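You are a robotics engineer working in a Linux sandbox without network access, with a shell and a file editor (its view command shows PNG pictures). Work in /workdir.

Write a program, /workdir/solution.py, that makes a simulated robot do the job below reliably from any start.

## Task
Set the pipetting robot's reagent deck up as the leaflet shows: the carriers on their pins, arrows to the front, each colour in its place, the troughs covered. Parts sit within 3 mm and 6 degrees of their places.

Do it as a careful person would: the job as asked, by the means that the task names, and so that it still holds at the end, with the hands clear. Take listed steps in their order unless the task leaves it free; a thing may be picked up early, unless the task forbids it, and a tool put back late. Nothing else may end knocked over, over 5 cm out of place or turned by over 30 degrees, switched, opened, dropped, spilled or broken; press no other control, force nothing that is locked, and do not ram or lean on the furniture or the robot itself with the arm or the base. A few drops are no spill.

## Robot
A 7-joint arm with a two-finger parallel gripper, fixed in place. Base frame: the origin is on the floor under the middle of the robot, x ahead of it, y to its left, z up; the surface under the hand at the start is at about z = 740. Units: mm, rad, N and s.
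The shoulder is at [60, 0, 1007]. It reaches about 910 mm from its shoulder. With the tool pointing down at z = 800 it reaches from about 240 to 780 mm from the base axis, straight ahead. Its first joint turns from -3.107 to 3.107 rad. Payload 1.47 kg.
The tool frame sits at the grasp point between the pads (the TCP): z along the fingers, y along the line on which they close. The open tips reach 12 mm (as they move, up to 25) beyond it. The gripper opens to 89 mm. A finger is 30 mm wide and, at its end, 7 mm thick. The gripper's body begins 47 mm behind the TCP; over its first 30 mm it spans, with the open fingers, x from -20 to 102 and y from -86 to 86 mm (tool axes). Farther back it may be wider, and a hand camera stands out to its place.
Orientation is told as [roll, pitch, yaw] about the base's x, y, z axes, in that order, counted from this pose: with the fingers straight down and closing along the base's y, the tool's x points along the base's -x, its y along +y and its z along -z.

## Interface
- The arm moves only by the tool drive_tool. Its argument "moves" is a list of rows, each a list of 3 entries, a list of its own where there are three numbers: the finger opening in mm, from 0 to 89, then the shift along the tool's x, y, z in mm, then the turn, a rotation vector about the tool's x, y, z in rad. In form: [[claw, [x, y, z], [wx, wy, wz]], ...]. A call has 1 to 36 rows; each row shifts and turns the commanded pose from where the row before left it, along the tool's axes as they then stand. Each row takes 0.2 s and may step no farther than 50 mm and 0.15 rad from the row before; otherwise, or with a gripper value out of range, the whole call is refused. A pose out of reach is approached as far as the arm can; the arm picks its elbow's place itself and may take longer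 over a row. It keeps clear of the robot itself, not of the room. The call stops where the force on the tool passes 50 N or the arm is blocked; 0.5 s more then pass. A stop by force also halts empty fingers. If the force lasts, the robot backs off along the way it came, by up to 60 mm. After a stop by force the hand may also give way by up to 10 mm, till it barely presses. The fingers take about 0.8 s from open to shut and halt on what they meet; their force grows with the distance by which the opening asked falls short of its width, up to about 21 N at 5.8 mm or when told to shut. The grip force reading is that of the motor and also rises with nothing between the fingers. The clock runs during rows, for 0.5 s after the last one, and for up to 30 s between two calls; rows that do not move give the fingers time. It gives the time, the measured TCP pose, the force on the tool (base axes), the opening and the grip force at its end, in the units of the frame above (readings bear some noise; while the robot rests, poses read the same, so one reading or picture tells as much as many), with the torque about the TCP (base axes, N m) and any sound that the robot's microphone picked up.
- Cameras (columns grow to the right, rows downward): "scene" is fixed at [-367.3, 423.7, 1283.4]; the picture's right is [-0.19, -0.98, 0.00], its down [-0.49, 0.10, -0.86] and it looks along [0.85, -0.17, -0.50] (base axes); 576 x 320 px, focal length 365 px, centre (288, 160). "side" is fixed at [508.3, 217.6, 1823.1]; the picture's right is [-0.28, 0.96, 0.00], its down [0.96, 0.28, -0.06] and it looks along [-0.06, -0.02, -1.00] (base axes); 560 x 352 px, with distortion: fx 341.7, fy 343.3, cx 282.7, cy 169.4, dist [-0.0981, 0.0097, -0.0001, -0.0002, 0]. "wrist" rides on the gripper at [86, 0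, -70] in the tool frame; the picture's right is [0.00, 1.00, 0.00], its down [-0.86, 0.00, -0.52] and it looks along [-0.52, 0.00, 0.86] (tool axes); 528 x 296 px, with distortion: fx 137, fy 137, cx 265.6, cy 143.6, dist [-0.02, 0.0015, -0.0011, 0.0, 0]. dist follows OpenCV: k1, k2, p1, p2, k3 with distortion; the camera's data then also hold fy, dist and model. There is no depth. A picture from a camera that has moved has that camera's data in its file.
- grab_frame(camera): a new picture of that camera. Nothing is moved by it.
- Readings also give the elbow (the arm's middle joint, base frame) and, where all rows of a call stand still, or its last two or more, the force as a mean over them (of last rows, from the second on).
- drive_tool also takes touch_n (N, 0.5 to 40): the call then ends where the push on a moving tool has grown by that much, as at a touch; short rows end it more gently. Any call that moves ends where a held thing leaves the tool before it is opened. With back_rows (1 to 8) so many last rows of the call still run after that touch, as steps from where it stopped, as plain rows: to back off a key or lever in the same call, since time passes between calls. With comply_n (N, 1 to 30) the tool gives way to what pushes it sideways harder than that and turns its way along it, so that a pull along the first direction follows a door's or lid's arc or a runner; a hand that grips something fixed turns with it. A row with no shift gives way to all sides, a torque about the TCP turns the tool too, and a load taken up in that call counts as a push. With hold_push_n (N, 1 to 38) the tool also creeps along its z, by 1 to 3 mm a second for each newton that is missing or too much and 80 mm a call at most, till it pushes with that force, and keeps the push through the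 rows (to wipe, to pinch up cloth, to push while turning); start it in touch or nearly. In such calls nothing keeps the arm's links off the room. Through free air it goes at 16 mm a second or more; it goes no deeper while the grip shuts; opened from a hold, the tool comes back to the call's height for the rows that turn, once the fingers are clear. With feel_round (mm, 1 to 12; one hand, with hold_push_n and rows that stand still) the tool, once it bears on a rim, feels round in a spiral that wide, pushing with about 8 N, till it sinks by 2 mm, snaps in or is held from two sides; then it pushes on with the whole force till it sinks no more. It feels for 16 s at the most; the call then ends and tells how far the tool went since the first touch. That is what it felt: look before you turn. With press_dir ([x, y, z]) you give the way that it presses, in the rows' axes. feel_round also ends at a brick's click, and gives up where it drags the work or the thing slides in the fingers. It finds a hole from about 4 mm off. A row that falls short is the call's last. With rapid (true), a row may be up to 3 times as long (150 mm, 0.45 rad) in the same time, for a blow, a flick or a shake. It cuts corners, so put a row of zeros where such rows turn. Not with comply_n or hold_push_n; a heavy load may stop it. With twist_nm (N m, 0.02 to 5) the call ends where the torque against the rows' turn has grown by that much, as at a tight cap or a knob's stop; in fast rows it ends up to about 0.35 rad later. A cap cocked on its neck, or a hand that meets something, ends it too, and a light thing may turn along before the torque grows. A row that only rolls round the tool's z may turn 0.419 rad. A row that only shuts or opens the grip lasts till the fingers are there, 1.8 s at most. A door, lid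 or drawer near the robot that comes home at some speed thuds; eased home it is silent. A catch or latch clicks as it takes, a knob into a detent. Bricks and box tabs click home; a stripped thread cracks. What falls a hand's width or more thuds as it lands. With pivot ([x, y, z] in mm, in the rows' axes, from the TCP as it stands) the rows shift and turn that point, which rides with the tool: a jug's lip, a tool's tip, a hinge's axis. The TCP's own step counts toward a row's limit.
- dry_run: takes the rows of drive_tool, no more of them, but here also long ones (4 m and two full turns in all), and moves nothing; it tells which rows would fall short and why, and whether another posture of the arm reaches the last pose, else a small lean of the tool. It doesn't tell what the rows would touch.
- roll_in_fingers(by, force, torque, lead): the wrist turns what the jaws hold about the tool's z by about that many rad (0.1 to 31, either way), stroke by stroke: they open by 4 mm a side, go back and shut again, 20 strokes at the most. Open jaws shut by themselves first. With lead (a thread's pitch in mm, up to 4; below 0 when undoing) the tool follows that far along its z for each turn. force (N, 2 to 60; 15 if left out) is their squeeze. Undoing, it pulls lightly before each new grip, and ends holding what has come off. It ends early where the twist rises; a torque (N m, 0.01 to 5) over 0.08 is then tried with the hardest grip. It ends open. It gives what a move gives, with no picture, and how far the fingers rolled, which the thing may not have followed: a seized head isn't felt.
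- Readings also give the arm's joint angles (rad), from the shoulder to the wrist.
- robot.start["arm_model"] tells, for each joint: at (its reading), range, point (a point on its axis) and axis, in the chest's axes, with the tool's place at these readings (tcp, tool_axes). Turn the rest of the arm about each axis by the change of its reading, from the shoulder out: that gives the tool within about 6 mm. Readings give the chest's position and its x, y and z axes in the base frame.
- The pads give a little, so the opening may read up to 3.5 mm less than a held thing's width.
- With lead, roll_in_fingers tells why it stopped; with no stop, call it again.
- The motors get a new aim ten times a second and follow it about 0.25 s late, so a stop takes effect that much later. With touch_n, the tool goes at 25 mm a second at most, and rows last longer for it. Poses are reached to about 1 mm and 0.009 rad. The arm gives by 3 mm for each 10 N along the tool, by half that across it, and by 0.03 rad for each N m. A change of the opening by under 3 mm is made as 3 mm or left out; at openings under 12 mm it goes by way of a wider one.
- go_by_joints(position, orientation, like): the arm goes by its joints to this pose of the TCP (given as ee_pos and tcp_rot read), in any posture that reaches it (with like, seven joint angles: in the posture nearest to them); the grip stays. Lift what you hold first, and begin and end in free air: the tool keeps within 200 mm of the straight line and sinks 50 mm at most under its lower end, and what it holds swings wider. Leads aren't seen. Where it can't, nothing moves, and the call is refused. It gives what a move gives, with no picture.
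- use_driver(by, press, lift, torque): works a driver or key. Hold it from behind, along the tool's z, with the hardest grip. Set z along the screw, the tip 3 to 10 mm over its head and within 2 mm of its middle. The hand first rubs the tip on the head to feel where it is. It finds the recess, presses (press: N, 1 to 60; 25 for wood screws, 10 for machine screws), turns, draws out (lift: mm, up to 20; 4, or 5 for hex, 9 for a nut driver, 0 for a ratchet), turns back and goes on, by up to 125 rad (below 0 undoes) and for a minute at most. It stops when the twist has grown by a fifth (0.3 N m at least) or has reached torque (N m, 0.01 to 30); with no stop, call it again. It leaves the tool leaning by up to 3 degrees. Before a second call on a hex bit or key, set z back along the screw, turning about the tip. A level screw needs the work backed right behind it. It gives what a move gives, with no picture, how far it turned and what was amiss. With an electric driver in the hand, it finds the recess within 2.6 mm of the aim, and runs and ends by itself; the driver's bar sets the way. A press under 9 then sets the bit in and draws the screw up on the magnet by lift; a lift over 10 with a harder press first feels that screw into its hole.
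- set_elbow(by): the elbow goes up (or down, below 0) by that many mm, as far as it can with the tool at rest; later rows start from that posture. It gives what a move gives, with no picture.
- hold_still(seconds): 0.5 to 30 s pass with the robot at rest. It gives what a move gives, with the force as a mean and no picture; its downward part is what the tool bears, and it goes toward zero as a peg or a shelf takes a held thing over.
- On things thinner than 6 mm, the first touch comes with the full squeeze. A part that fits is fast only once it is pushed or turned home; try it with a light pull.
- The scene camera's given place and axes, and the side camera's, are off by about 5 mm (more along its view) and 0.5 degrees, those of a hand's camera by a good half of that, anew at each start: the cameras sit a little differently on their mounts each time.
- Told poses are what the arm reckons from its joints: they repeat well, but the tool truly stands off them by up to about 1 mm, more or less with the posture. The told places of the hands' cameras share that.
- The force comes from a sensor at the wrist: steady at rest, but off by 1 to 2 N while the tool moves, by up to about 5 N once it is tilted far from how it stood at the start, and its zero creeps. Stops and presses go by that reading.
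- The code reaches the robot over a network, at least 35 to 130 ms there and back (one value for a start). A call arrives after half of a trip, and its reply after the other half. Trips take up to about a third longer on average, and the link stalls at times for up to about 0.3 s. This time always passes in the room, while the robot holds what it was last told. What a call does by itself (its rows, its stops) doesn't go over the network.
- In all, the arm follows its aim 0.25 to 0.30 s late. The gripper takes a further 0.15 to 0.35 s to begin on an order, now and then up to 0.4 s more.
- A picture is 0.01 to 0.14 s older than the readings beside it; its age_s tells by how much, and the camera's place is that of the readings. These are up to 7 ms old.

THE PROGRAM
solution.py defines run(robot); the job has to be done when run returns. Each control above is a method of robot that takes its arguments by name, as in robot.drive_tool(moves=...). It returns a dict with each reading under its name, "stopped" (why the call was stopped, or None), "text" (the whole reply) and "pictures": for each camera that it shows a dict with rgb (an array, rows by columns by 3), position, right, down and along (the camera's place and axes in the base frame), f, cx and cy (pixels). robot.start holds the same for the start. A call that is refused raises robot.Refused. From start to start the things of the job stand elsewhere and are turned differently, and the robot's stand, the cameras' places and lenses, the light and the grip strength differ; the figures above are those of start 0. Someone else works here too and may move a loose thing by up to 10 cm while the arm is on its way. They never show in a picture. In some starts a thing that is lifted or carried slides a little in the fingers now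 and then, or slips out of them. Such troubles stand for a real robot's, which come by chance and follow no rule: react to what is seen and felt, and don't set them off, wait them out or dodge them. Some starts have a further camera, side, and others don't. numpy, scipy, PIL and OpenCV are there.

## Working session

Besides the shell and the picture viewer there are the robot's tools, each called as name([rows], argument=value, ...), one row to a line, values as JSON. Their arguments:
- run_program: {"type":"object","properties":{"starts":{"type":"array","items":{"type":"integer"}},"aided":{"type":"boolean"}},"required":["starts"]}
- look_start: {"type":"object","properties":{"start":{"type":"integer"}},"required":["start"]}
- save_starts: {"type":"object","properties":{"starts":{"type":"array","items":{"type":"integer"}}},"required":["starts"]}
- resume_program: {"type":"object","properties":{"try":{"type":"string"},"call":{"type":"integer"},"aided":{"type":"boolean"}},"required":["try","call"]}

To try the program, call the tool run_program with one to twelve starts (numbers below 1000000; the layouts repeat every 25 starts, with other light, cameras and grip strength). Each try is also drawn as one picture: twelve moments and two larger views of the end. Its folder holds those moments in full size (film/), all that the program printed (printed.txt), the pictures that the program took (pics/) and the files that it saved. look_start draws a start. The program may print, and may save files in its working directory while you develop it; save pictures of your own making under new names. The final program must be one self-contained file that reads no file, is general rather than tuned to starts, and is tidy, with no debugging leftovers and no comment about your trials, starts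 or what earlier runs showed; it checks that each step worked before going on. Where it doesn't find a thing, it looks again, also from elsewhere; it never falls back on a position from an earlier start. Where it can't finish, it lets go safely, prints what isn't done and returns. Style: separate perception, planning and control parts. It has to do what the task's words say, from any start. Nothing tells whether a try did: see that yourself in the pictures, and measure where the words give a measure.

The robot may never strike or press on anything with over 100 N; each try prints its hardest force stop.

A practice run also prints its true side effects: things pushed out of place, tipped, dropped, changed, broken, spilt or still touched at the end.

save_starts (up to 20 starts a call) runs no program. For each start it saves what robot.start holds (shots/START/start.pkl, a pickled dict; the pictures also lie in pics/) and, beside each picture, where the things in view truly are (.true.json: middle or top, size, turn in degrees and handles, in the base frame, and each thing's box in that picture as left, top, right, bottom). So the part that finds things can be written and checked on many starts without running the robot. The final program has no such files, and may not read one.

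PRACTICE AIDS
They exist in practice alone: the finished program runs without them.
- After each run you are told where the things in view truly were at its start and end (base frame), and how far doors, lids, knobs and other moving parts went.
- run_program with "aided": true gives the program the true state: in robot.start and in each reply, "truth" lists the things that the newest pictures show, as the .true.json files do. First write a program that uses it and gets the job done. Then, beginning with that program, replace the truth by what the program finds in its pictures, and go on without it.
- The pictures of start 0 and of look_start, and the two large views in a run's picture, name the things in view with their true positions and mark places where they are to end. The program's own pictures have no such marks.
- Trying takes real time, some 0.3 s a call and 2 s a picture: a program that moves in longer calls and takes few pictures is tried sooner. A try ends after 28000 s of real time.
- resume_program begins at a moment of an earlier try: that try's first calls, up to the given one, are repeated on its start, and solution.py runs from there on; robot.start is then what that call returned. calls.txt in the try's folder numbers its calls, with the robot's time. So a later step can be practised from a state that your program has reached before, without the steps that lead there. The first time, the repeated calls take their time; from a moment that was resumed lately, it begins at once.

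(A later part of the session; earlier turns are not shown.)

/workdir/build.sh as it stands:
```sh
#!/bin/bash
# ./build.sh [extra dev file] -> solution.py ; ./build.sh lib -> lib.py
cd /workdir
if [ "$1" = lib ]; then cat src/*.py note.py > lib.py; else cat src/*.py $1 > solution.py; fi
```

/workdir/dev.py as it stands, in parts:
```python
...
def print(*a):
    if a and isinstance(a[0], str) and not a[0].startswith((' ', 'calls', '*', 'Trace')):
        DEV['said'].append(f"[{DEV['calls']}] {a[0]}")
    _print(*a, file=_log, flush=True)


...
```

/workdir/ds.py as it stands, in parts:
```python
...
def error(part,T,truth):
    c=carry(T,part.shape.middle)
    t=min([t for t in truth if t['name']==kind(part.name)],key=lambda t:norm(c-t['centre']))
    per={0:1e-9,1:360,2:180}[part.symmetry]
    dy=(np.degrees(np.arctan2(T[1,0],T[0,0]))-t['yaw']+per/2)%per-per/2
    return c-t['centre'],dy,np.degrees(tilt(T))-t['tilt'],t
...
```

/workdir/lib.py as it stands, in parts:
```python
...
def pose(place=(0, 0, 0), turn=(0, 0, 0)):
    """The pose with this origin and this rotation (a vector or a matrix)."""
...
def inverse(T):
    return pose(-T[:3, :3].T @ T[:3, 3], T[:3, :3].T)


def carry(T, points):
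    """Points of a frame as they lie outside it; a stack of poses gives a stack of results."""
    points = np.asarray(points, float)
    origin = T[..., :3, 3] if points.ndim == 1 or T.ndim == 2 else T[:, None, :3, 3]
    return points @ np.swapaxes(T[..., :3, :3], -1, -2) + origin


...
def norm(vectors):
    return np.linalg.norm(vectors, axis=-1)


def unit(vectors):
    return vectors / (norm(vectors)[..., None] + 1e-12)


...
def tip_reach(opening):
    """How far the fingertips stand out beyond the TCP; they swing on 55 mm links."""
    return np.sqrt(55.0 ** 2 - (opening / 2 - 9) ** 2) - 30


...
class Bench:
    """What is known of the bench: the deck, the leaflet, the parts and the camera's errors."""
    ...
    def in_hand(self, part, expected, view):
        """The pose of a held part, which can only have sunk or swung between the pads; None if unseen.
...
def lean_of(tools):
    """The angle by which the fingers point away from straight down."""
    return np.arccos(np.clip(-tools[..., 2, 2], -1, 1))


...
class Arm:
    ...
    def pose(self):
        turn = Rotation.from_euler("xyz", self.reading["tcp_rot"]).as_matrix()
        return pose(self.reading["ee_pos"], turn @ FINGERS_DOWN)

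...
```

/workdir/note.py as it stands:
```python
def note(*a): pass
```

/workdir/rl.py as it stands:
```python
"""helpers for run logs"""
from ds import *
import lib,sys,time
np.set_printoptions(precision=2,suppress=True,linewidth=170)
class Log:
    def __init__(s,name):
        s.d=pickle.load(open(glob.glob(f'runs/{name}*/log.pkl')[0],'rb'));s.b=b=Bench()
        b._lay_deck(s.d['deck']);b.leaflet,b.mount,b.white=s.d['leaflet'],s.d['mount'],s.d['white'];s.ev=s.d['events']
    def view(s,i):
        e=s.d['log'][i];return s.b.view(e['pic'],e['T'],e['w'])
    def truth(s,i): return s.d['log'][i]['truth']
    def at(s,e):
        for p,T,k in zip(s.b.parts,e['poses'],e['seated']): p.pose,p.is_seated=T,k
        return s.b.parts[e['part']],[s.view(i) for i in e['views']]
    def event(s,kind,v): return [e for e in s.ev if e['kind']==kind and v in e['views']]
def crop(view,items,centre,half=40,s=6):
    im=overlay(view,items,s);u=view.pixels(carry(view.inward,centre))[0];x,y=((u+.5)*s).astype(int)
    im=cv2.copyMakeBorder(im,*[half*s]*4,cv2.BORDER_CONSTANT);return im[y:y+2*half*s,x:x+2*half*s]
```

```bash
cd /workdir; export OMP_NUM_THREADS=1 OPENBLAS_NUM_THREADS=1; ./build.sh lib; sed -n 85,128p runs/021_start317/calls.txt | cut -c1-200; cat > q24.py <<'E'
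from rl import *
L=Log('021_start317')
for i in range(30,43):
    for t in L.truth(i):
        if t['name']=='trough carrier': print(i,L.d['log'][i]['call'],carry(inverse(L.b.deck),t['centre']).round(1),t['yaw'],t['tilt'])
L=Log('021_start307')
for i in range(37,44):
    for t in L.truth(i):
        if t['name']=='reagent trough': print(i,L.d['log'][i]['call'],carry(inverse(L.b.deck),t['centre']).round(1),t['yaw'],t['tilt'])
E
python q24.py; sed -n 108,122p runs/021_start307/calls.txt | cut -c1-200
```

```text
85 221.8 s go_by_joints
86 221.9 s grab_frame
87 228.4 s drive_tool
88 228.5 s grab_frame
89 259.6 s drive_tool
90 261.6 s drive_tool
91 265.7 s drive_tool
92 265.8 s grab_frame
93 269.0 s drive_tool
94 270.6 s drive_tool
95 272.3 s drive_tool
96 274.2 s drive_tool
97 279.6 s drive_tool
98 279.8 s grab_frame
99 286.2 s drive_tool
100 286.3 s grab_frame
101 317.4 s drive_tool
102 319.2 s drive_tool
103 323.3 s drive_tool
104 323.4 s grab_frame
105 327.3 s drive_tool
106 327.4 s grab_frame
107 329.6 s drive_tool
108 331.5 s drive_tool
109 339.4 s drive_tool
110 340.2 s drive_tool
111 340.4 s grab_frame
112 344.4 s drive_tool
113 346.0 s drive_tool
114 347.9 s drive_tool
115 350.5 s drive_tool
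116 352.4 s drive_tool
117 356.0 s drive_tool
118 356.1 s grab_frame
119 360.4 s drive_tool
120 360.5 s grab_frame
121 366.8 s drive_tool
122 368.7 s drive_tool
123 375.4 s drive_tool
124 377.8 s drive_tool
125 379.6 s drive_tool
126 384.1 s drive_tool
127 384.2 s grab_frame
128 388.4 s drive_tool
30 86 [-443.5    7.    10.5] -52.0 180
31 88 [-443.5    7.    10.5] -52.0 180
32 92 [-443.5    7.    10.5] -52.0 180
33 98 [-443.5    7.    10.5] -52.0 180
34 100 [-443.5    7.    10.5] -52.0 180
35 104 [-443.5    7.    10.5] -52.0 180
36 106 [-443.5    7.    10.5] -52.0 180
37 111 [-208.9  -60.1  139.5] 75.0 90
38 118 [-209.6  -59.4   95.5] 75.0 90
39 120 [-209.6  -59.4   95.5] 75.0 90
40 127 [-218.   -35.3   18.5] 104.0 0
41 129 [-218.   -35.3   18.5] 104.0 0
42 131 [-218.   -35.3   18.5] 104.0 0
37 109 [174.6  69.2  28. ] -90.0 0
37 109 [242.6  80.1  28. ] 158.0 0
38 111 [174.6  69.2  28. ] -90.0 0
38 111 [242.6  80.1  28. ] 158.0 0
39 116 [174.6  69.2  28. ] -90.0 0
39 116 [242.6  80.1  28. ] 158.0 0
40 122 [181.5   9.2  28. ] -86.0 0
40 122 [242.6  80.1  28. ] 158.0 0
41 124 [181.5   9.2  28. ] -86.0 0
41 124 [242.6  80.1  28. ] 158.0 0
42 126 [181.5   9.2  28. ] -86.0 0
42 126 [242.6  80.1  28. ] 158.0 0
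43 128 [181.5   9.2  28. ] -86.0 0
43 128 [242.6  80.1  28. ] 158.0 0
108 264.2 s go_by_joints
109 264.3 s grab_frame
110 270.5 s drive_tool
111 270.6 s grab_frame
112 275.5 s drive_tool
113 277.1 s drive_tool
114 284.9 s drive_tool
115 287.0 s drive_tool
116 287.1 s grab_frame
117 291.2 s drive_tool
118 293.0 s drive_tool
119 294.7 s drive_tool
120 296.5 s drive_tool
121 300.5 s drive_tool
122 300.6 s grab_frame
```

```bash
cd /workdir; ls -la runs/021_start317 runs/021_start317/film | head -40; cat runs/021_start317/printed.txt | head; sed -n 36,46p runs/021_start317/dev.txt | cut -c1-250
```

```text
runs/021_start317:
total 69100
drwxr-xr-x  4 agent agent     4096 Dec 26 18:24 .
drwxr-xr-x 62 agent agent     4096 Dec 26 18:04 ..
-rw-r--r--  1 agent agent    10317 Jan  1  1970 calls.txt
-rw-r--r--  1 agent agent    15674 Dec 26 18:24 dev.txt
drwxr-xr-x  2 agent agent     4096 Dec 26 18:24 film
-rw-r--r--  1 agent agent  1409503 Jan  1  1970 film.png
-rw-r--r--  1 agent agent 69188463 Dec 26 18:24 log.pkl
drwxr-xr-x  2 agent agent    12288 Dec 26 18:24 pics
-rw-r--r--  1 agent agent      297 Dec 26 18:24 printed.txt
-rw-r--r--  1 agent agent    97163 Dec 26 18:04 solution.py

runs/021_start317/film:
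total 2500
drwxr-xr-x 2 agent agent   4096 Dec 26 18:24 .
drwxr-xr-x 4 agent agent   4096 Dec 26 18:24 ..
-rw-r--r-- 1 agent agent 237443 Jan  1  1970 00_0s.png
-rw-r--r-- 1 agent agent 205896 Jan  1  1970 01_26s.png
-rw-r--r-- 1 agent agent 203784 Jan  1  1970 02_72s.png
-rw-r--r-- 1 agent agent 205458 Jan  1  1970 03_129s.png
-rw-r--r-- 1 agent agent 207604 Jan  1  1970 04_165s.png
-rw-r--r-- 1 agent agent 207462 Jan  1  1970 05_212s.png
-rw-r--r-- 1 agent agent 206913 Jan  1  1970 06_360s.png
-rw-r--r-- 1 agent agent 207570 Jan  1  1970 07_453s.png
-rw-r--r-- 1 agent agent 205628 Jan  1  1970 08_596s.png
-rw-r--r-- 1 agent agent 203353 Jan  1  1970 09_745s.png
-rw-r--r-- 1 agent agent 201544 Jan  1  1970 10_1024s.png
-rw-r--r-- 1 agent agent 235257 Jan  1  1970 11_1140s.png
[94] trough carrier: the fingers met something; [123] trough carrier: the hand did not get there; [210] brown trough: it slipped out of the fingers; [273] lid of the brown trough: it is not between the fingers; [452] The deck is set up.
rss 543 calls 452 pics 143 cpu 258 sim 1139.9 j3 -0.61 0.62
  [112] lowered short -0.8 f [1.0, 0.6, 2.5] None
  [120] find trough carrier v[38, 39] @[-210.  -60.   95.] ERR [-1.2 -0.  -0.9] yaw -0 tilt 90/90 c0.86 e0.52 n111
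  [120] plan trough carrier seat w40 lean 1.05->0.52 tw 0 grip [ -0. -22.  31.] cost 2.25
  [123] SHORT by [-10.17  -0.77  -9.19] [-0.01  0.01  0.  ] j [ 0.71  0.79  0.05  1.46  0.8   1.59 -2.41]
trough carrier: the hand did not get there
  [124] SHORT by [ 8.4  -1.2   8.66] [ 0.01 -0.01 -0.01] j [ 0.7   0.6   0.06  1.38  0.82  1.78 -2.21]
  [129] find trough carrier v[40, 41] @[-218.  -36.   17.] ERR [ 0.  -0.3 -1.2] yaw 0 tilt 0/0 c0.83 e0.55 n157
  [133] find trough carrier v[42, 43] @[-218.  -35.   17.] ERR [ 0.2 -0.2 -1.5] yaw 0 tilt 0/0 c0.72 e0.62 n160
  [133] plan trough carrier seat w40 lean 0.00->0.00 tw 0 grip [ 0.  0. 29.] cost 0.40
  [139] confirm trough carrier v[45] @[-218.  -36.   18.] ERR [ 0.  -0.4 -0.9] yaw 0 tilt 0/0 c0.43 e0.58 n160
  [139] find trough carrier v[45] @[-218.  -36.   18.] ERR [-0.1 -0.4 -0.6] yaw 0 tilt 0/0 c0.43 e0.59 n160
```

```bash
cd /workdir; cat > solution.py <<'E'
def run(robot):
    print(robot.start['text'])
    for c in ('scene','wrist'):
        r=robot.grab_frame(camera=c)
        print([ (t['centre'],t['yaw'],t['tilt']) for t in r.get('truth') or [] if t['name']=='trough carrier'])
    print(robot.hold_still(seconds=2)['text'])
    r=robot.grab_frame(camera='scene')
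    print([ (t['centre'],t['yaw'],t['tilt']) for t in r.get('truth') or [] if t['name']=='trough carrier'])
E
```

```text
(no output)
```

resume_program(try="021_start317", call=123, aided=true)

```text
start 317: the program ran to its end; ended at 378 s after 4 calls; force stops 0; side effects: deck troughs is still touched; picture: runs/022_start317/film.png
truly, at the start (base frame, mm): deck plate middle [421.0, 392.0, 761.0], turned -45.0 degrees; trough carrier middle [111.0, 710.0, 750.0], turned -52.0 degrees; vial carrier middle [243.0, 632.0, 758.0], turned 125.0 degrees; tip carrier middle [281.0, 532.0, 758.0], turned -45.0 degrees; reagent trough middle [594.0, 318.0, 768.0], turned -45.0 degrees; trough lid middle [724.0, 198.0, 759.0], turned -10.0 degrees; reagent trough middle [669.0, 245.0, 768.0], turned -19.0 degrees; trough lid middle [665.0, 115.0, 759.0], turned -177.0 degrees; dye vial middle [234.0, 331.0, 769.0], turned -155.0 degrees; dye vial middle [470.0, 222.0, 777.0], turned 176.0 degrees; dye vial middle [569.0, 206.0, 777.0], turned -99.0 degrees; dye vial middle [363.0, 226.0, 769.0], turned 136.0 degrees; pipette tip rack middle [811.0, 364.0, 763.0], turned 24.0 degrees; used tip cup middle [492.0, 80.0, 771.0], turned -119.0 degrees; deck kit board middle [410.0, 382.0, 752.0], turned -45.0 degrees
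truly, at the end (base frame, mm): deck plate middle [421.0, 392.0, 761.0], turned -45.0 degrees; trough carrier middle [277.0, 489.0, 830.0], turned 117.0 degrees; vial carrier middle [421.0, 393.0, 773.0], turned -45.0 degrees; tip carrier middle [478.0, 335.0, 773.0], turned -45.0 degrees; reagent trough middle [594.0, 318.0, 768.0], turned -45.0 degrees; trough lid middle [724.0, 198.0, 759.0], turned -10.0 degrees; reagent trough middle [669.0, 245.0, 768.0], turned -19.0 degrees; trough lid middle [665.0, 115.0, 759.0], turned -177.0 degrees; dye vial middle [234.0, 331.0, 769.0], turned -155.0 degrees; dye vial middle [469.0, 222.0, 777.0], turned 176.0 degrees; dye vial middle [569.0, 206.0, 777.0], turned -98.0 degrees; dye vial middle [363.0, 226.0, 769.0], turned 136.0 degrees; pipette tip rack middle [811.0, 364.0, 763.0], turned 24.0 degrees; used tip cup middle [492.0, 80.0, 771.0], turned -119.0 degrees; deck kit board middle [410.0, 382.0, 752.0], turned -45.0 degrees; deck leaflet middle [616.0, 596.0, 873.0], turned -31.0 degrees
time_s: 375.4
ee_pos: [309.3, 479.9, 850.9]
tcp_rot: [0.028, 1.038, -0.244]
force: [9.4, -1.7, 14.5]
wrist_torque: [-0.09, -0.02, 0.03]
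gripper_width: 50.4
finger_force: 0.1
joint angles: [0.709, 0.787, 0.054, 1.457, 0.798, 1.588, -2.41]
elbow: [244.1, 160.9, 1177.0]
joints allow a turn about the tool's z of: [5.585, -0.698]
chest position: [0.0, -0.3, 1006.9]
chest axes: [[1.0, 0.0, -0.0001], [0.0, 1.0, 0.0003], [0.0001, -0.0003, 1.0]]
[([278.0, 489.0, 830.0], 117.0, 117)]
[([278.0, 489.0, 830.0], 117.0, 117)]
time_s: 378.3
ee_pos: [308.8, 480.3, 850.1]
tcp_rot: [0.03, 1.037, -0.243]
force: [8.9, -1.1, 14.0]
mean force: [9.07, -1.18, 14.5]
wrist_torque: [-0.08, -0.05, 0.06]
gripper_width: 50.0
finger_force: 0.0
joint angles: [0.709, 0.787, 0.054, 1.457, 0.798, 1.588, -2.41]
elbow: [244.1, 160.9, 1177.0]
chest position: [0.0, -0.2, 1006.9]
chest axes: [[1.0, 0.0, -0.0001], [0.0, 1.0, 0.0003], [0.0001, -0.0003, 1.0]]
[([277.0, 489.0, 830.0], 117.0, 117)]
```

```bash
cd /workdir; grep -n "tip rack" runs/021_start222/dev.txt | head -3; awk '/plan tip rack/{f=1} f' runs/021_start222/dev.txt | cut -c1-230 | head -120
```

```text
11:  [35] find tip rack v14 @[298. 216.  23.] ERR [0.5 0.4 0.4] yaw 0 tilt 0/0 c0.76 e0.45 n56
51:  [159] confirm tip rack v[52] @[297. 217.  23.] ERR [2.  1.2 0.5] yaw 1 tilt 0/0 c0.64 e0.33 n41
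98:  [323] find tip rack v[100, 101] @[298. 216.  22.] ERR [ 0.5  0.6 -0.4] yaw 0 tilt 0/0 c0.86 e0.51 n49
  [323] plan tip rack seat w44 lean 0.00->0.00 tw 0 grip [ 0.  0. 47.] cost 1.27
  [323] plan tip rack seat w58 lean 0.26->0.26 tw 0 grip [-13.   0.  44.] cost 1.00
  [333] in hand tip rack v[104] @[ 79. -34.  88.] ERR [ 0.2  4.6 -3.6] yaw -0 tilt 12/9 slid [-0.3 -0.1  8.1] -0.207 [0.9 2.6 2.8 2.  2.6 2.7 1. ] c0.89 e0.18 n119
  [336] in hand tip rack v[105] @[ 82. -34.  95.] ERR [ 0.1  4.3 -4.5] yaw 0 tilt 0/21 slid [-0.  -0.   0.4] -0.000 [3.2 3.2 3.2 2.1 3.1 2.6 3.1] c0.89 e0.22 n119
  [337] lowered short 4.8 f [-1.7, 0.0, -0.5] stopped in row 17: the force on the tool changed by as much 
  [338] pushed short 4.8 f [-1.3, -0.2, -0.4] stopped in row 3: the force on the tool changed by as much a
  [339] pushed short 4.7 f [-1.7, 0.1, 0.3] stopped in row 3: the force on the tool changed by as much a
  [347] find tip rack v[106, 107] @[ 76. -33.  64.] ERR [0.3 8.8 6.5] yaw 0 tilt 0/28 home 0.78 free 1.88 c0.80 e0.29 n48
  [347] miss tip rack [-6.3  1.5 13.8] tilt 0.000 yaw -3.138
  [347] plan tip rack seat w44 lean 0.00->0.00 tw 0 grip [ 0.  0. 47.] cost 0.46
  [351] confirm tip rack v[108] @[ 75. -33.  64.] ERR [-0.1  9.   6.4] yaw -1 tilt 0/28 c0.59 e0.14 n48
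tip rack: things have moved
  [357] find tip rack v[109, 110] @[ 75. -33.  65.] ERR [-0.   9.2  7.4] yaw 1 tilt 0/28 home 0.34 free 1.63 c0.71 e0.26 n56
  [365] find tip rack v5 @[ 76. -33.  66.] ERR [-0.6  8.4  8.2] yaw 3 tilt 5/28 home 0.68 free 1.11 c0.64 e0.22 n64
  [385] find tip rack v9 @[ 88. -33.  67.] ERR [ 0.3 -3.1  9.6] yaw 1 tilt 8/28 c0.81 e0.34 n65
  [389] find tip rack v[123, 124] @[ 86. -33.  64.] ERR [-0.3 -2.   6.7] yaw 2 tilt 12/28 home 0.44 free 1.79 c0.84 e0.30 n59
  [389] miss tip rack [ 9.   0.6 14.5] tilt 0.202 yaw 0.033
  [389] plan tip rack seat w44 lean 0.20->0.00 tw 0 grip [ 0.  0. 47.] cost 0.52
  [393] confirm tip rack v[125] @[ 87. -34.  65.] ERR [-0.7 -3.   6.7] yaw 1 tilt 11/28 c0.55 e0.05 n50
tip rack: things have moved
  [399] find tip rack v[126, 127] @[ 87. -33.  65.] ERR [-0.5 -2.2  7.2] yaw 1 tilt 13/28 home 0.03 free 1.64 c0.84 e0.28 n53
  [399] miss tip rack [10.   0.9 15.2] tilt 0.233 yaw 0.017
  [399] plan tip rack seat w44 lean 0.23->0.00 tw 0 grip [ 0.  6. 47.] cost 0.60
  [403] confirm tip rack v[128] @[ 87. -34.  65.] ERR [-0.7 -2.9  7.2] yaw 2 tilt 13/28 c0.51 e0.06 n51
tip rack: things have moved
  [425] find tip rack v9 @[ 87. -32.  68.] ERR [ 0.5 -3.   9.8] yaw 0 tilt 9/28 c0.82 e0.34 n65
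  [429] find tip rack v[138, 139] @[ 86. -34.  67.] ERR [-1.3 -1.8  9.3] yaw 3 tilt 15/28 home 0.48 free 1.66 c0.84 e0.26 n63
  [437] find tip rack v5 @[ 85. -32.  70.] ERR [ 1.  -0.4 12.6] yaw 3 tilt 23/28 home 1.08 free 1.32 c0.73 e0.23 n63
  [457] find tip rack v9 @[ 88. -33.  69.] ERR [-0.  -3.5 10.8] yaw 1 tilt 12/28 c0.81 e0.33 n65
  [461] find tip rack v[152, 153] @[ 87. -33.  66.] ERR [-0.3 -2.5  8.1] yaw 0 tilt 10/28 home 0.08 free 1.75 c0.84 e0.30 n56
  [461] miss tip rack [ 9.   1.4 15.8] tilt 0.179 yaw 0.004
  [461] plan tip rack seat w44 lean 0.18->0.00 tw 0 grip [ 0.  6. 47.] cost 0.58
  [465] confirm tip rack v[154] @[ 87. -33.  66.] ERR [-0.6 -2.1  8. ] yaw -0 tilt 10/28 c0.54 e0.17 n53
tip rack: things have moved
  [471] find tip rack v[155, 156] @[ 86. -33.  70.] ERR [-0.2 -1.6 12.3] yaw 3 tilt 17/28 home 0.53 free 1.64 c0.82 e0.26 n65
  [478] find tip rack v5 @[ 87. -33.  67.] ERR [-0.1 -2.6  8.7] yaw 2 tilt 12/28 home 0.92 free 1.39 c0.79 e0.23 n62
  [497] find tip rack v9 @[ 88. -32.  68.] ERR [ 0.6 -3.5 10.5] yaw 1 tilt 11/28 c0.81 e0.34 n65
  [501] find tip rack v[169, 170] @[ 86. -33.  70.] ERR [ 0.  -1.8 12.3] yaw -0 tilt 16/28 home 0.55 free 1.87 c0.84 e0.30 n65
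  [501] miss tip rack [10.5  1.7 20.5] tilt 0.277 yaw 3.140
  [501] plan tip rack seat w44 lean 0.28->0.00 tw 0 grip [ 0.  6. 47.] cost 0.65
  [505] confirm tip rack v[171] @[ 86. -33.  70.] ERR [ 0.3 -2.  12.3] yaw 1 tilt 16/28 c0.50 e0.05 n56
  [505] find tip rack v[171] @[ 80. -28.  74.] ERR [ 4.4  4.5 16. ] yaw -1 tilt 25/28 home 0.75 free 1.65 c0.77 e0.31 n55
  [507] confirm tip rack v[172] @[ 87. -33.  70.] ERR [-0.3 -2.9 12.1] yaw 1 tilt 16/28 c0.49 e-0.02 n56
tip rack: it is not between the fingers
  [514] find tip rack v[173, 174] @[ 86. -31.  69.] ERR [ 1.9 -2.8 11.2] yaw -0 tilt 19/27 home 0.15 free 1.54 c0.81 e0.28 n53
  [514] miss tip rack [11.7  2.4 19.7] tilt 0.335 yaw 3.137
  [514] plan tip rack seat w58 lean 0.34->0.00 tw 0 grip [ 0.  0. 42.] cost 1.39
  [519] confirm tip rack v[175] @[ 87. -31.  69.] ERR [ 1.6 -3.7 11.1] yaw -1 tilt 19/27 c0.35 e-0.08 n43
tip rack: things have moved
  [525] find tip rack v[176, 177] @[ 86. -34.  71.] ERR [-1.4 -2.4 13.3] yaw 3 tilt 17/27 home 0.13 free 1.35 c0.80 e0.24 n55
  [532] find tip rack v5 @[ 79. -33.  66.] ERR [-0.1  4.1  7.9] yaw -2 tilt 13/27 home 0.65 free 1.23 c0.74 e0.21 n63
  [551] find tip rack v9 @[ 88. -32.  69.] ERR [ 0.6 -4.5 10.7] yaw 1 tilt 9/27 c0.80 e0.34 n66
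  [555] find tip rack v[190, 191] @[ 86. -33.  71.] ERR [ 0.1 -2.1 13.4] yaw -1 tilt 19/27 home 0.51 free 1.75 c0.79 e0.29 n65
  [555] miss tip rack [11.   1.8 21.9] tilt 0.332 yaw -0.013
  [555] plan tip rack seat w58 lean 0.07->0.26 tw 0 grip [-7.  0. 45.] cost 1.13
  [559] confirm tip rack v[192] @[ 86. -33.  71.] ERR [ 0.  -3.1 13.2] yaw -1 tilt 19/27 c0.82 e0.25 n56
  [559] find tip rack v[192] @[ 85. -33.  64.] ERR [ 0.2 -1.2  6.2] yaw -1 tilt 26/27 home 0.02 free 2.15 c0.85 e0.37 n56
  [561] confirm tip rack v[193] @[ 87. -33.  71.] ERR [-0.3 -3.8 13. ] yaw 1 tilt 19/27 c0.74 e0.17 n45
  [561] find tip rack v[193] @[ 89. -36.  67.] ERR [-3.1 -5.3  9.6] yaw 2 tilt 5/27 home 0.17 free 1.58 c0.78 e0.31 n49
  [565] in hand tip rack v[194] @[ 81. -35.  94.] ERR [ 0.  -5.3 11.6] yaw -0 tilt 6/8 slid [-0.9  0.4  1.2] -0.101 [0.2 1.4 1.2 1.3 1.1 1.2 0.2] c0.82 e0.06 n120
  [566] lowered short 24.5 f [-0.6, -0.1, -1.6] stopped in row 11: the force on the tool changed by as much 
  [569] in hand tip rack v[195] @[ 80. -35.  95.] ERR [ 0.3 -6.6  7.1] yaw -1 tilt 6/2 slid [-1.   0.1  1.2] -0.105 [0.3 1.1 1.8 1.6 1.8 1.9 0.1] c0.80 e0.09 n120
  [570] lowered short 22.9 f [-0.8, -0.3, -2.0] stopped in row 11: the force on the tool changed by as much 
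  [573] in hand tip rack v[196] @[224.  -2.  74.] ERR [ 6.4 -3.   5.7] yaw -0 tilt 5/2 slid [-0.4 -0.2  3.4] -0.089 [0.3 1.8 1.8 1.5 1.4 1.2 0.2] c0.80 e0.14 n120
  [574] lowered short 9.4 f [-1.1, -0.1, -0.6] stopped in row 15: the force on the tool changed by as much 
  [582] find tip rack v[197, 198] @[221.  -7.  30.] ERR [ 1.1  1.1 -0.6] yaw 0 tilt 0/0 c0.75 e0.29 n48
  [582] plan tip rack seat w58 lean 0.00->0.00 tw 0 grip [ 0.  0. 42.] cost 0.74
  [592] in hand tip rack v[201] @[ 81. -33.  96.] ERR [0.4 0.7 0.4] yaw -0 tilt 0/0 slid [-0.5 -0.6 -0.3] -0.001 [3.4 3.4 4.1 3.5 3.3 4.5 3.6] c0.84 e0.19 n120
  [593] lowered short 0.3 f [-0.4, -0.4, -1.5] stopped in row 17: the force on the tool changed by as much 
  [617] find tip rack v9 @[ 82. -33.  51.] ERR [0.8 0.5 0.5] yaw 0 tilt 0/0 c0.82 e0.28 n39
  [621] find tip rack v[211, 212] @[ 82. -33.  50.] ERR [ 0.9  0.7 -0.4] yaw 0 tilt 0/0 home 2.10 free 2.16 c0.83 e0.34 n42
  [621] miss tip rack [-0.2  1.  -0.1] tilt 0.000 yaw 0.003
  [628] find tip rack v[213, 214, 215] @[ 82. -33.  50.] ERR [ 0.5  0.5 -0.3] yaw -0 tilt 0/0 home 2.33 free 2.31 c0.80 e0.42 n38
  [628] miss tip rack [-0.1  0.6 -0. ] tilt 0.000 yaw -0.000
  [628] find used tip cup v[213, 214, 215] @[82. 41. 55.] ERR [ 0.1  0.1 -0.3] yaw -0 tilt 0/0 home 3.04 free 2.08 c0.79 e0.44 n61
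  [628] miss used tip cup [0.2 1.2 0. ] tilt 0.000 yaw -0.000
  [628] find blue vial v[213, 214, 215] @[ 1. 55. 57.] ERR [-0.3  0.7  0.2] yaw -0 tilt 0/0 home 2.49 free 2.52 c0.65 e0.50 n48
  [628] miss blue vial [ 0.7  0.8 -0. ] tilt 0.000 yaw -0.000
  [628] find green vial v[213, 214, 215] @[ 1. 18. 57.] ERR [0.1 0.7 0.2] yaw 0 tilt 0/0 home 2.57 free 2.60 c0.66 e0.51 n48
  [628] miss green vial [ 0.7  0.2 -0. ] tilt 0.000 yaw -0.000
  [628] find yellow vial v[213, 214, 215] @[  1. -17.  57.] ERR [-0.4  0.9  0.2] yaw -0 tilt 0/0 home 2.76 free 2.85 c0.69 e0.53 n47
  [628] miss yellow vial [ 0.6  0.7 -0. ] tilt 0.000 yaw 0.000
  [628] find red vial v[213, 214, 215] @[  1. -53.  57.] ERR [-0.5  0.8  0.2] yaw 0 tilt 0/0 home 2.45 free 2.45 c0.64 e0.50 n48
  [628] miss red vial [ 0.7  0.5 -0. ] tilt 0.000 yaw 0.000
  [628] find lid of the brown trough v[213, 214, 215] @[-82.  36.  71.] ERR [ 0.3  0.5 -0.3] yaw 0 tilt 0/0 home 5.21 free 5.30 c0.95 e0.54 n85
  [628] miss lid of the brown trough [-0.1  1.3 -0. ] tilt 0.000 yaw 0.002
  [628] find lid of the white trough v[213, 214, 215] @[-82. -34.  71.] ERR [-0.6  0.8 -0.3] yaw -0 tilt 0/0 home 5.05 free 5.07 c0.92 e0.55 n84
  [628] miss lid of the white trough [-0.4  1.4 -0. ] tilt 0.000 yaw 0.001
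The deck is set up.
```

View /workdir/v/a.png

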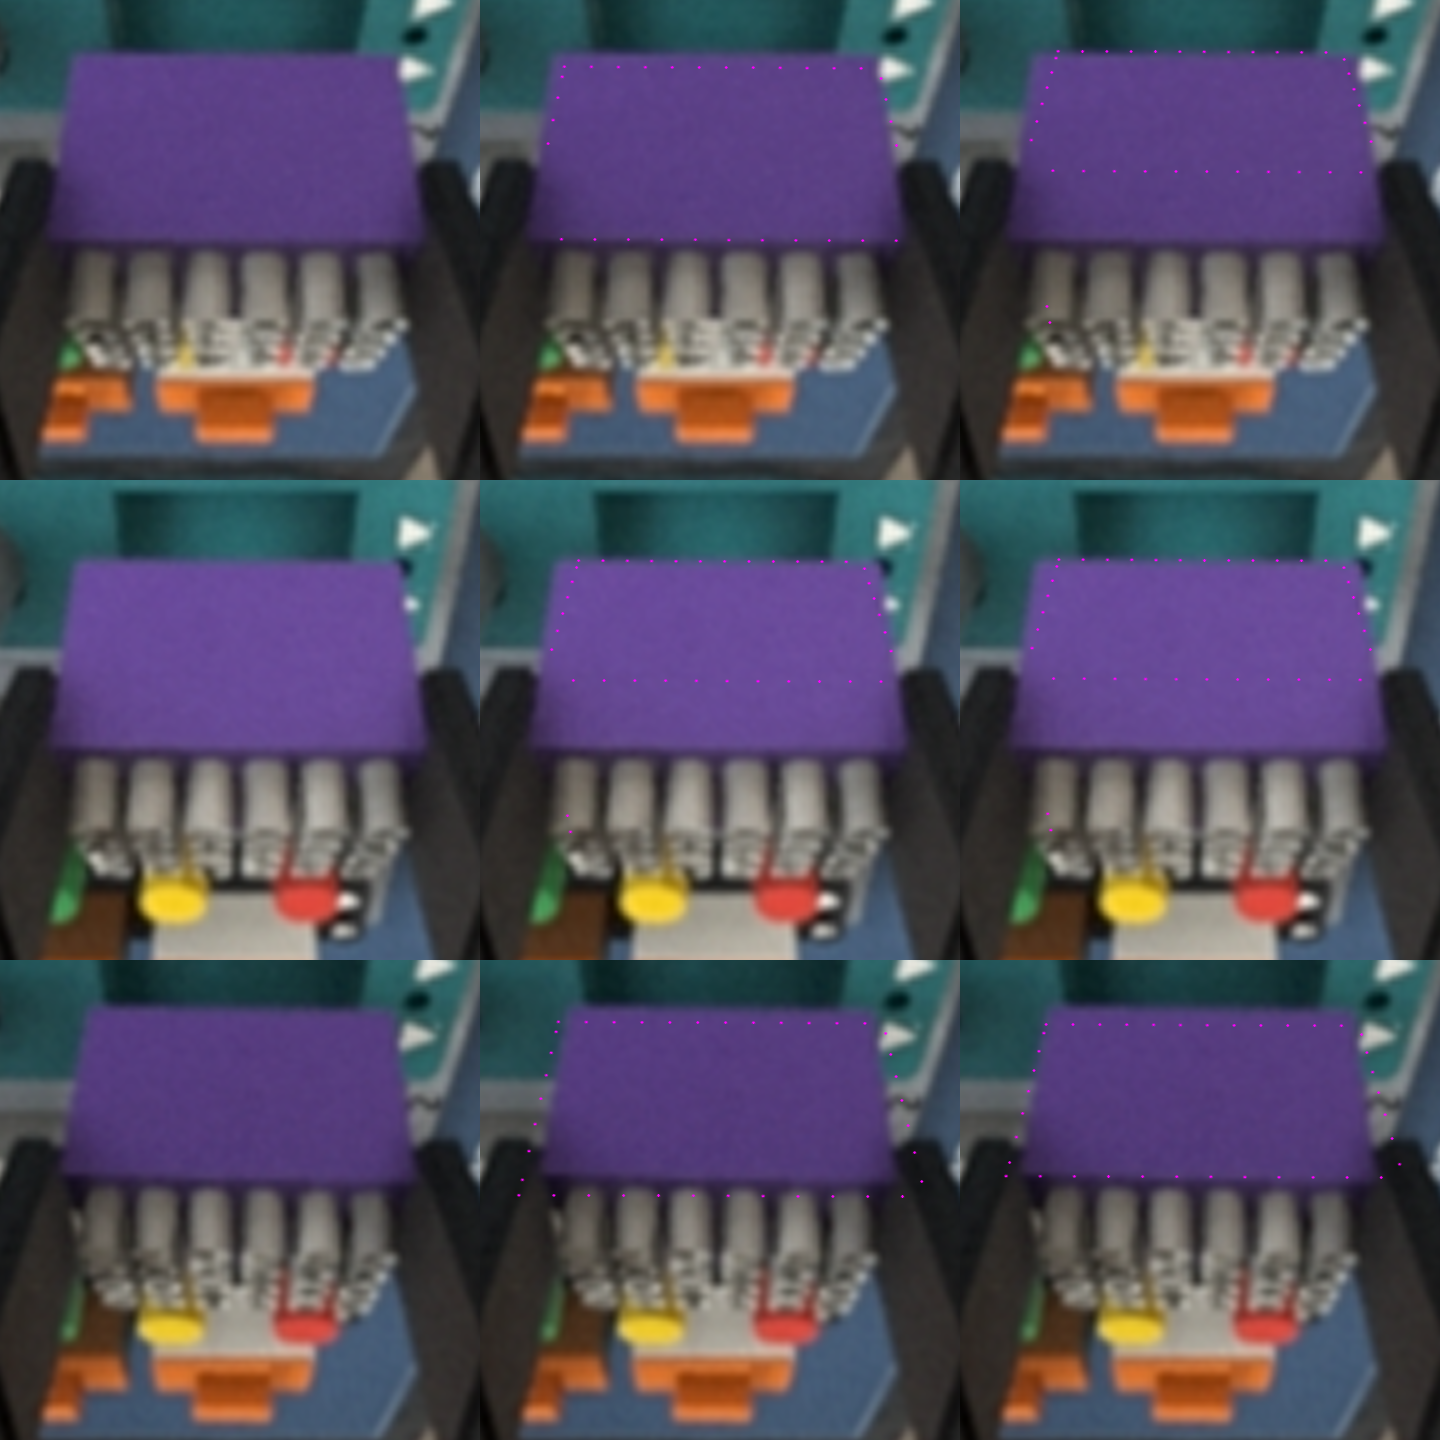

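```bash
cd /workdir; export OMP_NUM_THREADS=1 OPENBLAS_NUM_THREADS=1; grep -n "def error" -A16 ds.py; cat > mk_ih.py <<'E'
"""cache the in-hand events of the runs"""
from rl import *
import os
out=[]
for f in sorted(glob.glob('runs/0[12]*/log.pkl')):
    name=f.split('/')[1]
    if int(name[:3])<11: continue
    try: L=Log(name)
    except Exception as x: print(name,'skip',x);continue
    seen=set()
    for e in L.ev:
        if e['kind']!='in hand': continue
        i=e['views'][0]
        out.append(dict(run=name,v=i,e=e,entry=L.d['log'][i],deck=L.d['deck'],leaflet=L.d['leaflet'],mount=L.d['mount'],white=L.d['white'],first=(e['part'],i-1) not in seen))
        seen.add((e['part'],i))
    print(name,len(out))
pickle.dump(out,open('ih.pkl','wb'))
E
python mk_ih.py | tail -40; ls -la ih.pkl
```

```text
26:def error(part,T,truth):
27-    c=carry(T,part.shape.middle)
28-    t=min([t for t in truth if t['name']==kind(part.name)],key=lambda t:norm(c-t['centre']))
29-    per={0:1e-9,1:360,2:180}[part.symmetry]
30-    dy=(np.degrees(np.arctan2(T[1,0],T[0,0]))-t['yaw']+per/2)%per-per/2
31-    return c-t['centre'],dy,np.degrees(tilt(T))-t['tilt'],t
32-def judge(shape,T,V,solids=()):
33-    so=[s.moved(T) for s in shape.solids]+list(solids)
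34-    c,e,n=matches(shape,T[None],V,.7,1,so);return np.r_[c,e,c*(e+.05)*np.sqrt(n)]
011_start203 13
011_start205 26
011_start221 44
012_start200 57
012_start201 98
012_start206 111
012_start217 126
013_start202 139
013_start209 152
013_start223 165
013_start226 182
014_start204 197
014_start207 210
014_start208 279
014_start211 292
014_start251 307
015_start210 320
015_start212 333
015_start213 346
015_start214 359
015_start233 372
016_start215 385
016_start216 398
016_start218 410
016_start219 423
016_start220 436
016_start222 450
016_start224 463
021_start216 476
021_start219 490
021_start222 508
021_start301 523
021_start307 536
021_start317 550
-rw-r--r-- 1 agent agent 260218720 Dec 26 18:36 ih.pkl
```

```bash
cd /workdir; export OMP_NUM_THREADS=1 OPENBLAS_NUM_THREADS=1; cat > ih.py <<'E'
"""replay cached in-hand events: python ih.py real|synth k/n [filter]"""
from rl import *
info={}
lib.note=lambda k,*a: info.__setitem__(k,a)
D=[d for d in pickle.load(open('ih.pkl','rb')) if d['run'] not in('012_start201','014_start208') and not(d['run']=='011_start221' and d['v']>=110)]
b=Bench()
def load(d):
    b.deck,b.leaflet,b.mount,b.white=d['deck'],d['leaflet'],d['mount'],d['white'];e=d['e'];en=d['entry']
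    for p,T,k in zip(b.parts,e['poses'],e['seated']): p.pose,p.is_seated=T,k
    return b.parts[e['part']],b.view(en['pic'],en['T'],en['w']),e['more'][0],en['truth']
def trial(d,slide=None):
    p,V,ex,tr=load(d);R=V.tool[:3,:3].T
    d0,_,t0,t=error(p,ex,tr);real=norm(d0)>3 or abs(t0)>2.5
    if slide is not None:
        if real: return None
        pivot=V.tool@pose((0,0,tip_reach(V.opening)-10));down=unit(-V.tool[2,:3]*[1,0,1])
        ex=pivot@inverse(pose(slide[0]*down,slide[1]*Y))@inverse(pivot)@ex
    T=b.in_hand(p,ex,V);T2=ex if T is None else T
    e,dy,dt,t=error(p,T2,tr)
    return dict(run=d['run'],v=d['v'],part=p.name,real=real,true=(R@-d0).round(1),t0=round(t0),err=R@e,dt=dt,none=T is None,slide=slide,w=round(V.opening),lean=round(float(lean_of(V.tool)),2))
if __name__=='__main__':
    mode,out=sys.argv[1],sys.argv[3];k,n=map(int,sys.argv[2].split('/'));flt=sys.argv[4] if len(sys.argv)>4 else ''
    res=[]
    for i,d in enumerate(D):
        if i%n!=k or flt not in b.parts[d['e']['part']].name: continue
        rng=np.random.default_rng(i)
        r=trial(d) if mode=='real' else trial(d,(rng.uniform(3,11),rng.uniform(-.17,.17)*(rng.random()<.7)))
        if r: res.append(r)
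    pickle.dump(res,open(out,'wb'))
E
cat > ihs.py <<'E'
import pickle,sys,numpy as np,glob
np.set_printoptions(precision=1,suppress=True,linewidth=170)
R=[r for f in sorted(glob.glob(f'/tmp/ih_{sys.argv[1]}_?.pkl')) for r in pickle.load(open(f,'rb'))]
bad=lambda r: abs(r['err'][:2]).max()>2 or abs(r['err'][2])>3 or abs(r['dt'])>3
kinds={}
for r in R:
    k='lid' if r['part'].startswith('lid') else r['part'].split()[-1];kinds.setdefault(k,[]).append(r)
    if len(sys.argv)>2 and (bad(r) or (r['real'] and sys.argv[2]=='all')): print('BAD' if bad(r) else '   ',r['run'],r['v'],f"{r['part']:24s}",'w',r['w'],'lean',r['lean'],'true',r['true'],r['t0'],'slide',None if r['slide'] is None else (round(r['slide'][0],1),round(r['slide'][1],2)),'err',r['err'],round(r['dt']),'NONE'*r['none'])
for k,rs in kinds.items():
    E=np.array([[*r['err'],r['dt']] for r in rs]);print(f"{k:8s} n{len(rs)} bad {sum(map(bad,rs))} none {sum(r['none'] for r in rs)} med",np.median(abs(E),0),'rms',np.sqrt((E**2).mean(0)))
E
cat > ih.sh <<'E'
# ih.sh mode tag [filter] [verbosity]
export OMP_NUM_THREADS=1 OPENBLAS_NUM_THREADS=1
./build.sh lib; python ih.py $1 0/2 /tmp/ih_$2_0.pkl "$3" & python ih.py $1 1/2 /tmp/ih_$2_1.pkl "$3"; wait; python ihs.py $2 $4
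E
chmod +x ih.sh; time ./ih.sh real r0 "" all; time ./ih.sh synth s0 "" | tail
```

```text
    013_start223 19 trough carrier           w 40 lean 0.26 true [1.2 0.5 8.9] -6 slide None err [ 1.6 -0.3  0.1] 0 
    013_start223 103 tip rack                 w 44 lean 0.01 true [-0.6 -0.1  4.1] -8 slide None err [-0.3  0.4  1.2] 0 
BAD 013_start226 42 trough carrier           w 40 lean 0.52 true [-1.   0.   0.3] -179 slide None err [ 1.  -0.  -0.3] -179 NONE
BAD 014_start204 95 blue vial                w 18 lean 0.52 true [ 1.4 -0.1  2.9] -9 slide None err [-1.4  0.2 -3. ] -9 
BAD 014_start207 54 lid of the white trough  w 28 lean 0.26 true [-2.5  0.3 -0.8] -1 slide None err [ 2.5 -0.3  0.8] -1 NONE
    014_start211 103 tip rack                 w 44 lean 0.01 true [ 0.4 -0.9  4.2] -6 slide None err [-0.8  0.9  0.5] 0 
BAD 015_start212 101 used tip cup             w 38 lean 0.26 true [-1.6 -0.3  0.2] -1 slide None err [ 2.4  0.1 -1.4] -1 
    016_start216 66 lid of the brown trough  w 12 lean 0.26 true [-0.5 -0.5  1.8] -3 slide None err [-0.3  0.4  0.7] -3 
BAD 016_start222 72 lid of the brown trough  w 12 lean 0.0 true [ 0.7  0.2 -1.2] -1 slide None err [-0.8 -0.4  3. ] -1 
BAD 016_start222 114 tip rack                 w 58 lean 0.26 true [ 2.2 -0.9  1.1] -3 slide None err [-2.4  0.7 -0.4] -1 
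BAD 021_start222 105 tip rack                 w 58 lean 0.06 true [ 4.   0.1 -4.3] -21 slide None err [-4.  -0.1  4.7] -21 
BAD 021_start222 195 tip rack                 w 58 lean 0.27 true [-5.5  0.4  9.8] -2 slide None err [ 5.5 -0.4 -9.8] -2 NONE
    021_start307 34 trough carrier           w 40 lean 0.0 true [-0.8 -0.1  3.3] 0 slide None err [1.  0.7 0.3] 0 
BAD 012_start217 116 tip rack                 w 58 lean 0.52 true [-4.4  0.7  3.6] 0 slide None err [ 2.7 -0.9 -2.1] 0 
    013_start223 96 used tip cup             w 38 lean 0.52 true [-0.   0.6 -0.1] -3 slide None err [ 0.1 -0.4  1.9] 0 
    013_start226 37 trough carrier           w 40 lean 0.52 true [1.3 0.5 5.5] 0 slide None err [ 0.2 -0.4 -0.8] 0 
BAD 014_start204 94 blue vial                w 18 lean 0.52 true [ 2.8 -0.3  4.2] -15 slide None err [-2.8  0.3 -4.2] -15 
BAD 015_start212 20 tip carrier              w 56 lean 0.0 true [-2.5 -0.6  1. ] 0 slide None err [ 2.1  0.1 -1.2] 0 
    015_start212 52 brown trough             w 28 lean 0.0 true [-1.5 -0.2  4.7] -3 slide None err [ 1.   0.  -1.1] 0 
    016_start215 34 trough carrier           w 40 lean 0.25 true [1.  0.6 3.6] 0 slide None err [-0.5 -0.9  0.8] -1 
    016_start215 108 tip rack                 w 44 lean 0.0 true [0.8 0.8 4.2] 0 slide None err [-1.  -0.8 -0.5] 0 
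    016_start216 45 white trough             w 28 lean 0.0 true [0.  0.1 5.9] 0 slide None err [-0.1 -0.3 -1.5] 0 
BAD 016_start219 134 tip rack                 w 58 lean 0.26 true [0.7 0.9 0.9] -4 slide None err [-1.1 -1.5  0.2] -4 
BAD 016_start222 65 lid of the white trough  w 12 lean 0.26 true [-0.5  0.6  0.5] -4 slide None err [-0.1 -0.5 -0.8] -4 
BAD 021_start216 111 used tip cup             w 38 lean 0.52 true [1.3 0.9 1.9] -1 slide None err [-5.  -0.6  3.9] -1 
    021_start222 20 tip carrier              w 56 lean 0.0 true [-1.1  0.8  5.7] -1 slide None err [ 0.9 -1.   0.2] -1 
BAD 021_start222 104 tip rack                 w 58 lean 0.26 true [3.1 0.  3.3] -9 slide None err [-3.5 -0.2  4.7] 3 
BAD 021_start222 194 tip rack                 w 58 lean 0.26 true [-3.   0.5 13.7] -8 slide None err [  3.   -0.5 -13.7] -8 NONE
BAD 021_start222 196 tip rack                 w 58 lean 0.26 true [-5.8  0.5 10.7] -2 slide None err [  5.8  -0.5 -10.7] -2 NONE
BAD 021_start301 34 trough carrier           w 41 lean 0.79 true [-0.4  0.3  6.1] -1 slide None err [-17.2  -0.1   9.7] 2 
    021_start307 60 lid of the white trough  w 28 lean 0.26 true [1.4 0.1 3. ] -2 slide None err [-0.9  0.   0.1] -2 
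carrier  n104 bad 3 none 1 med [0.5 0.3 0.4 0.2] rms [ 1.8  0.5  1.1 17.5]
trough   n65 bad 0 none 0 med [0.4 0.3 0.8 0.2] rms [0.6 0.5 0.9 0.4]
lid      n65 bad 3 none 1 med [0.5 0.3 1.  0.7] rms [0.7 0.5 1.3 0.9]
vial     n132 bad 2 none 0 med [0.4 0.3 0.7 0.5] rms [0.7 0.5 1.  1.6]
rack     n37 bad 8 none 3 med [0.7 0.4 0.5 0.3] rms [1.9 0.6 3.5 3.8]
cup      n32 bad 2 none 0 med [0.4 0.3 0.5 0.2] rms [1.2 0.4 1.  0.5]
carrier  n97 bad 3 none 0 med [0.5 0.3 0.3 0.3] rms [0.9 0.5 1.4 1. ]
trough   n63 bad 6 none 0 med [0.5 0.3 0.5 0.6] rms [0.7 0.5 1.1 1.7]
lid      n62 bad 21 none 0 med [0.6 0.3 1.1 1.3] rms [0.9 0.5 1.4 3.7]
vial     n130 bad 9 none 0 med [0.4 0.3 0.6 0.7] rms [0.7 0.5 0.9 1.6]
rack     n26 bad 2 none 1 med [0.4 0.4 0.4 0.5] rms [0.7 0.5 1.9 1.5]
cup      n31 bad 2 none 0 med [0.4 0.3 0.5 0.5] rms [0.9 0.5 0.8 1.4]
real	0m44.028s
user	1m22.872s
sys	0m2.466s

real	0m42.144s
user	1m17.209s
sys	0m2.292s
```

```bash
cd /workdir; export OMP_NUM_THREADS=1 OPENBLAS_NUM_THREADS=1; cat > ihv.py <<'E'
"""overlays: python ihv.py run:v ..."""
from ih import *
tiles=[]
for a in sys.argv[1:]:
    run,v=a.split(':');d=[d for d in D if d['run'].replace('_start','_')==run and d['v']==int(v)][0]
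    p,V,ex,tr=load(d);T=b.in_hand(p,ex,V);T2=info['in hand'][1];c=carry(ex,p.shape.middle)
    sh=copy.copy(p.shape);sh.edges=np.vstack([p.shape.edges,getattr(p.shape.details,'edges',p.shape.details)])
    print(a,info['in hand'][4].round(1),np.round(np.ravel(info['shows']),2),trial(d))
    tiles.append(np.hstack([crop(V,it,c,56,4) for it in ([(sh,ex)],[(sh,T2)])]))
if len(tiles)%2: tiles.append(tiles[0]*0)
cv2.imwrite('v/a.png',np.vstack([np.hstack(tiles[i:i+2]) for i in range(0,len(tiles),2)]))
E
python ihv.py 016_222:114 016_219:134 012_217:116 013_223:103 021_222:201 016_215:108
```

```text
016_222:114 [1.2 2.  2.1 2.7 2.  2.4 1.2] [ 0.9   0.17 66.  ] {'run': '016_start222', 'v': 114, 'part': 'tip rack', 'real': np.True_, 'true': array([ 2.2, -0.9,  1.1]), 't0': -3, 'err': array([-2.41,  0.65, -0.4 ]), 'dt': np.float64(-1.3707213876613804), 'none': False, 'slide': None, 'w': 58, 'lean': 0.26}
016_219:134 [4.2 4.2 3.9 4.  4.4 3.1 3.7] [  0.86   0.28 120.  ] {'run': '016_start219', 'v': 134, 'part': 'tip rack', 'real': np.True_, 'true': array([0.7, 0.9, 0.9]), 't0': -4, 'err': array([-1.09, -1.46,  0.18]), 'dt': np.float64(-3.9210172636398197), 'none': False, 'slide': None, 'w': 58, 'lean': 0.26}
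012_217:116 [2.1 2.1 2.8 3.1 2.  2.4 3.2] [  0.56   0.37 119.  ] {'run': '012_start217', 'v': 116, 'part': 'tip rack', 'real': np.True_, 'true': array([-4.4,  0.7,  3.6]), 't0': 0, 'err': array([ 2.68, -0.92, -2.11]), 'dt': np.float64(0.1685106459969668), 'none': False, 'slide': None, 'w': 58, 'lean': 0.52}
013_223:103 [1.2 2.3 3.3 1.2 3.  1.7 0.8] [ 0.7   0.23 83.  ] {'run': '013_start223', 'v': 103, 'part': 'tip rack', 'real': np.True_, 'true': array([-0.6, -0.1,  4.1]), 't0': -8, 'err': array([-0.33,  0.39,  1.17]), 'dt': np.float64(-0.10338259978046338), 'none': False, 'slide': None, 'w': 44, 'lean': 0.01}
021_222:201 [3.4 3.4 4.1 3.5 3.3 4.5 3.6] [  0.84   0.19 120.  ] {'run': '021_start222', 'v': 201, 'part': 'tip rack', 'real': np.False_, 'true': array([ 0.2, -0.2,  0.1]), 't0': 0, 'err': array([-0.71, -0.37, -0.39]), 'dt': np.float64(0.4438016540295075), 'none': False, 'slide': None, 'w': 58, 'lean': 0.01}
016_215:108 [3.7 3.7 2.1 3.7 3.6 3.6 2.1] [ 0.64  0.24 83.  ] {'run': '016_start215', 'v': 108, 'part': 'tip rack', 'real': np.True_, 'true': array([0.8, 0.8, 4.2]), 't0': 0, 'err': array([-0.97, -0.85, -0.47]), 'dt': np.float64(0.06160342774069387), 'none': False, 'slide': None, 'w': 44, 'lean': 0.0}
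```

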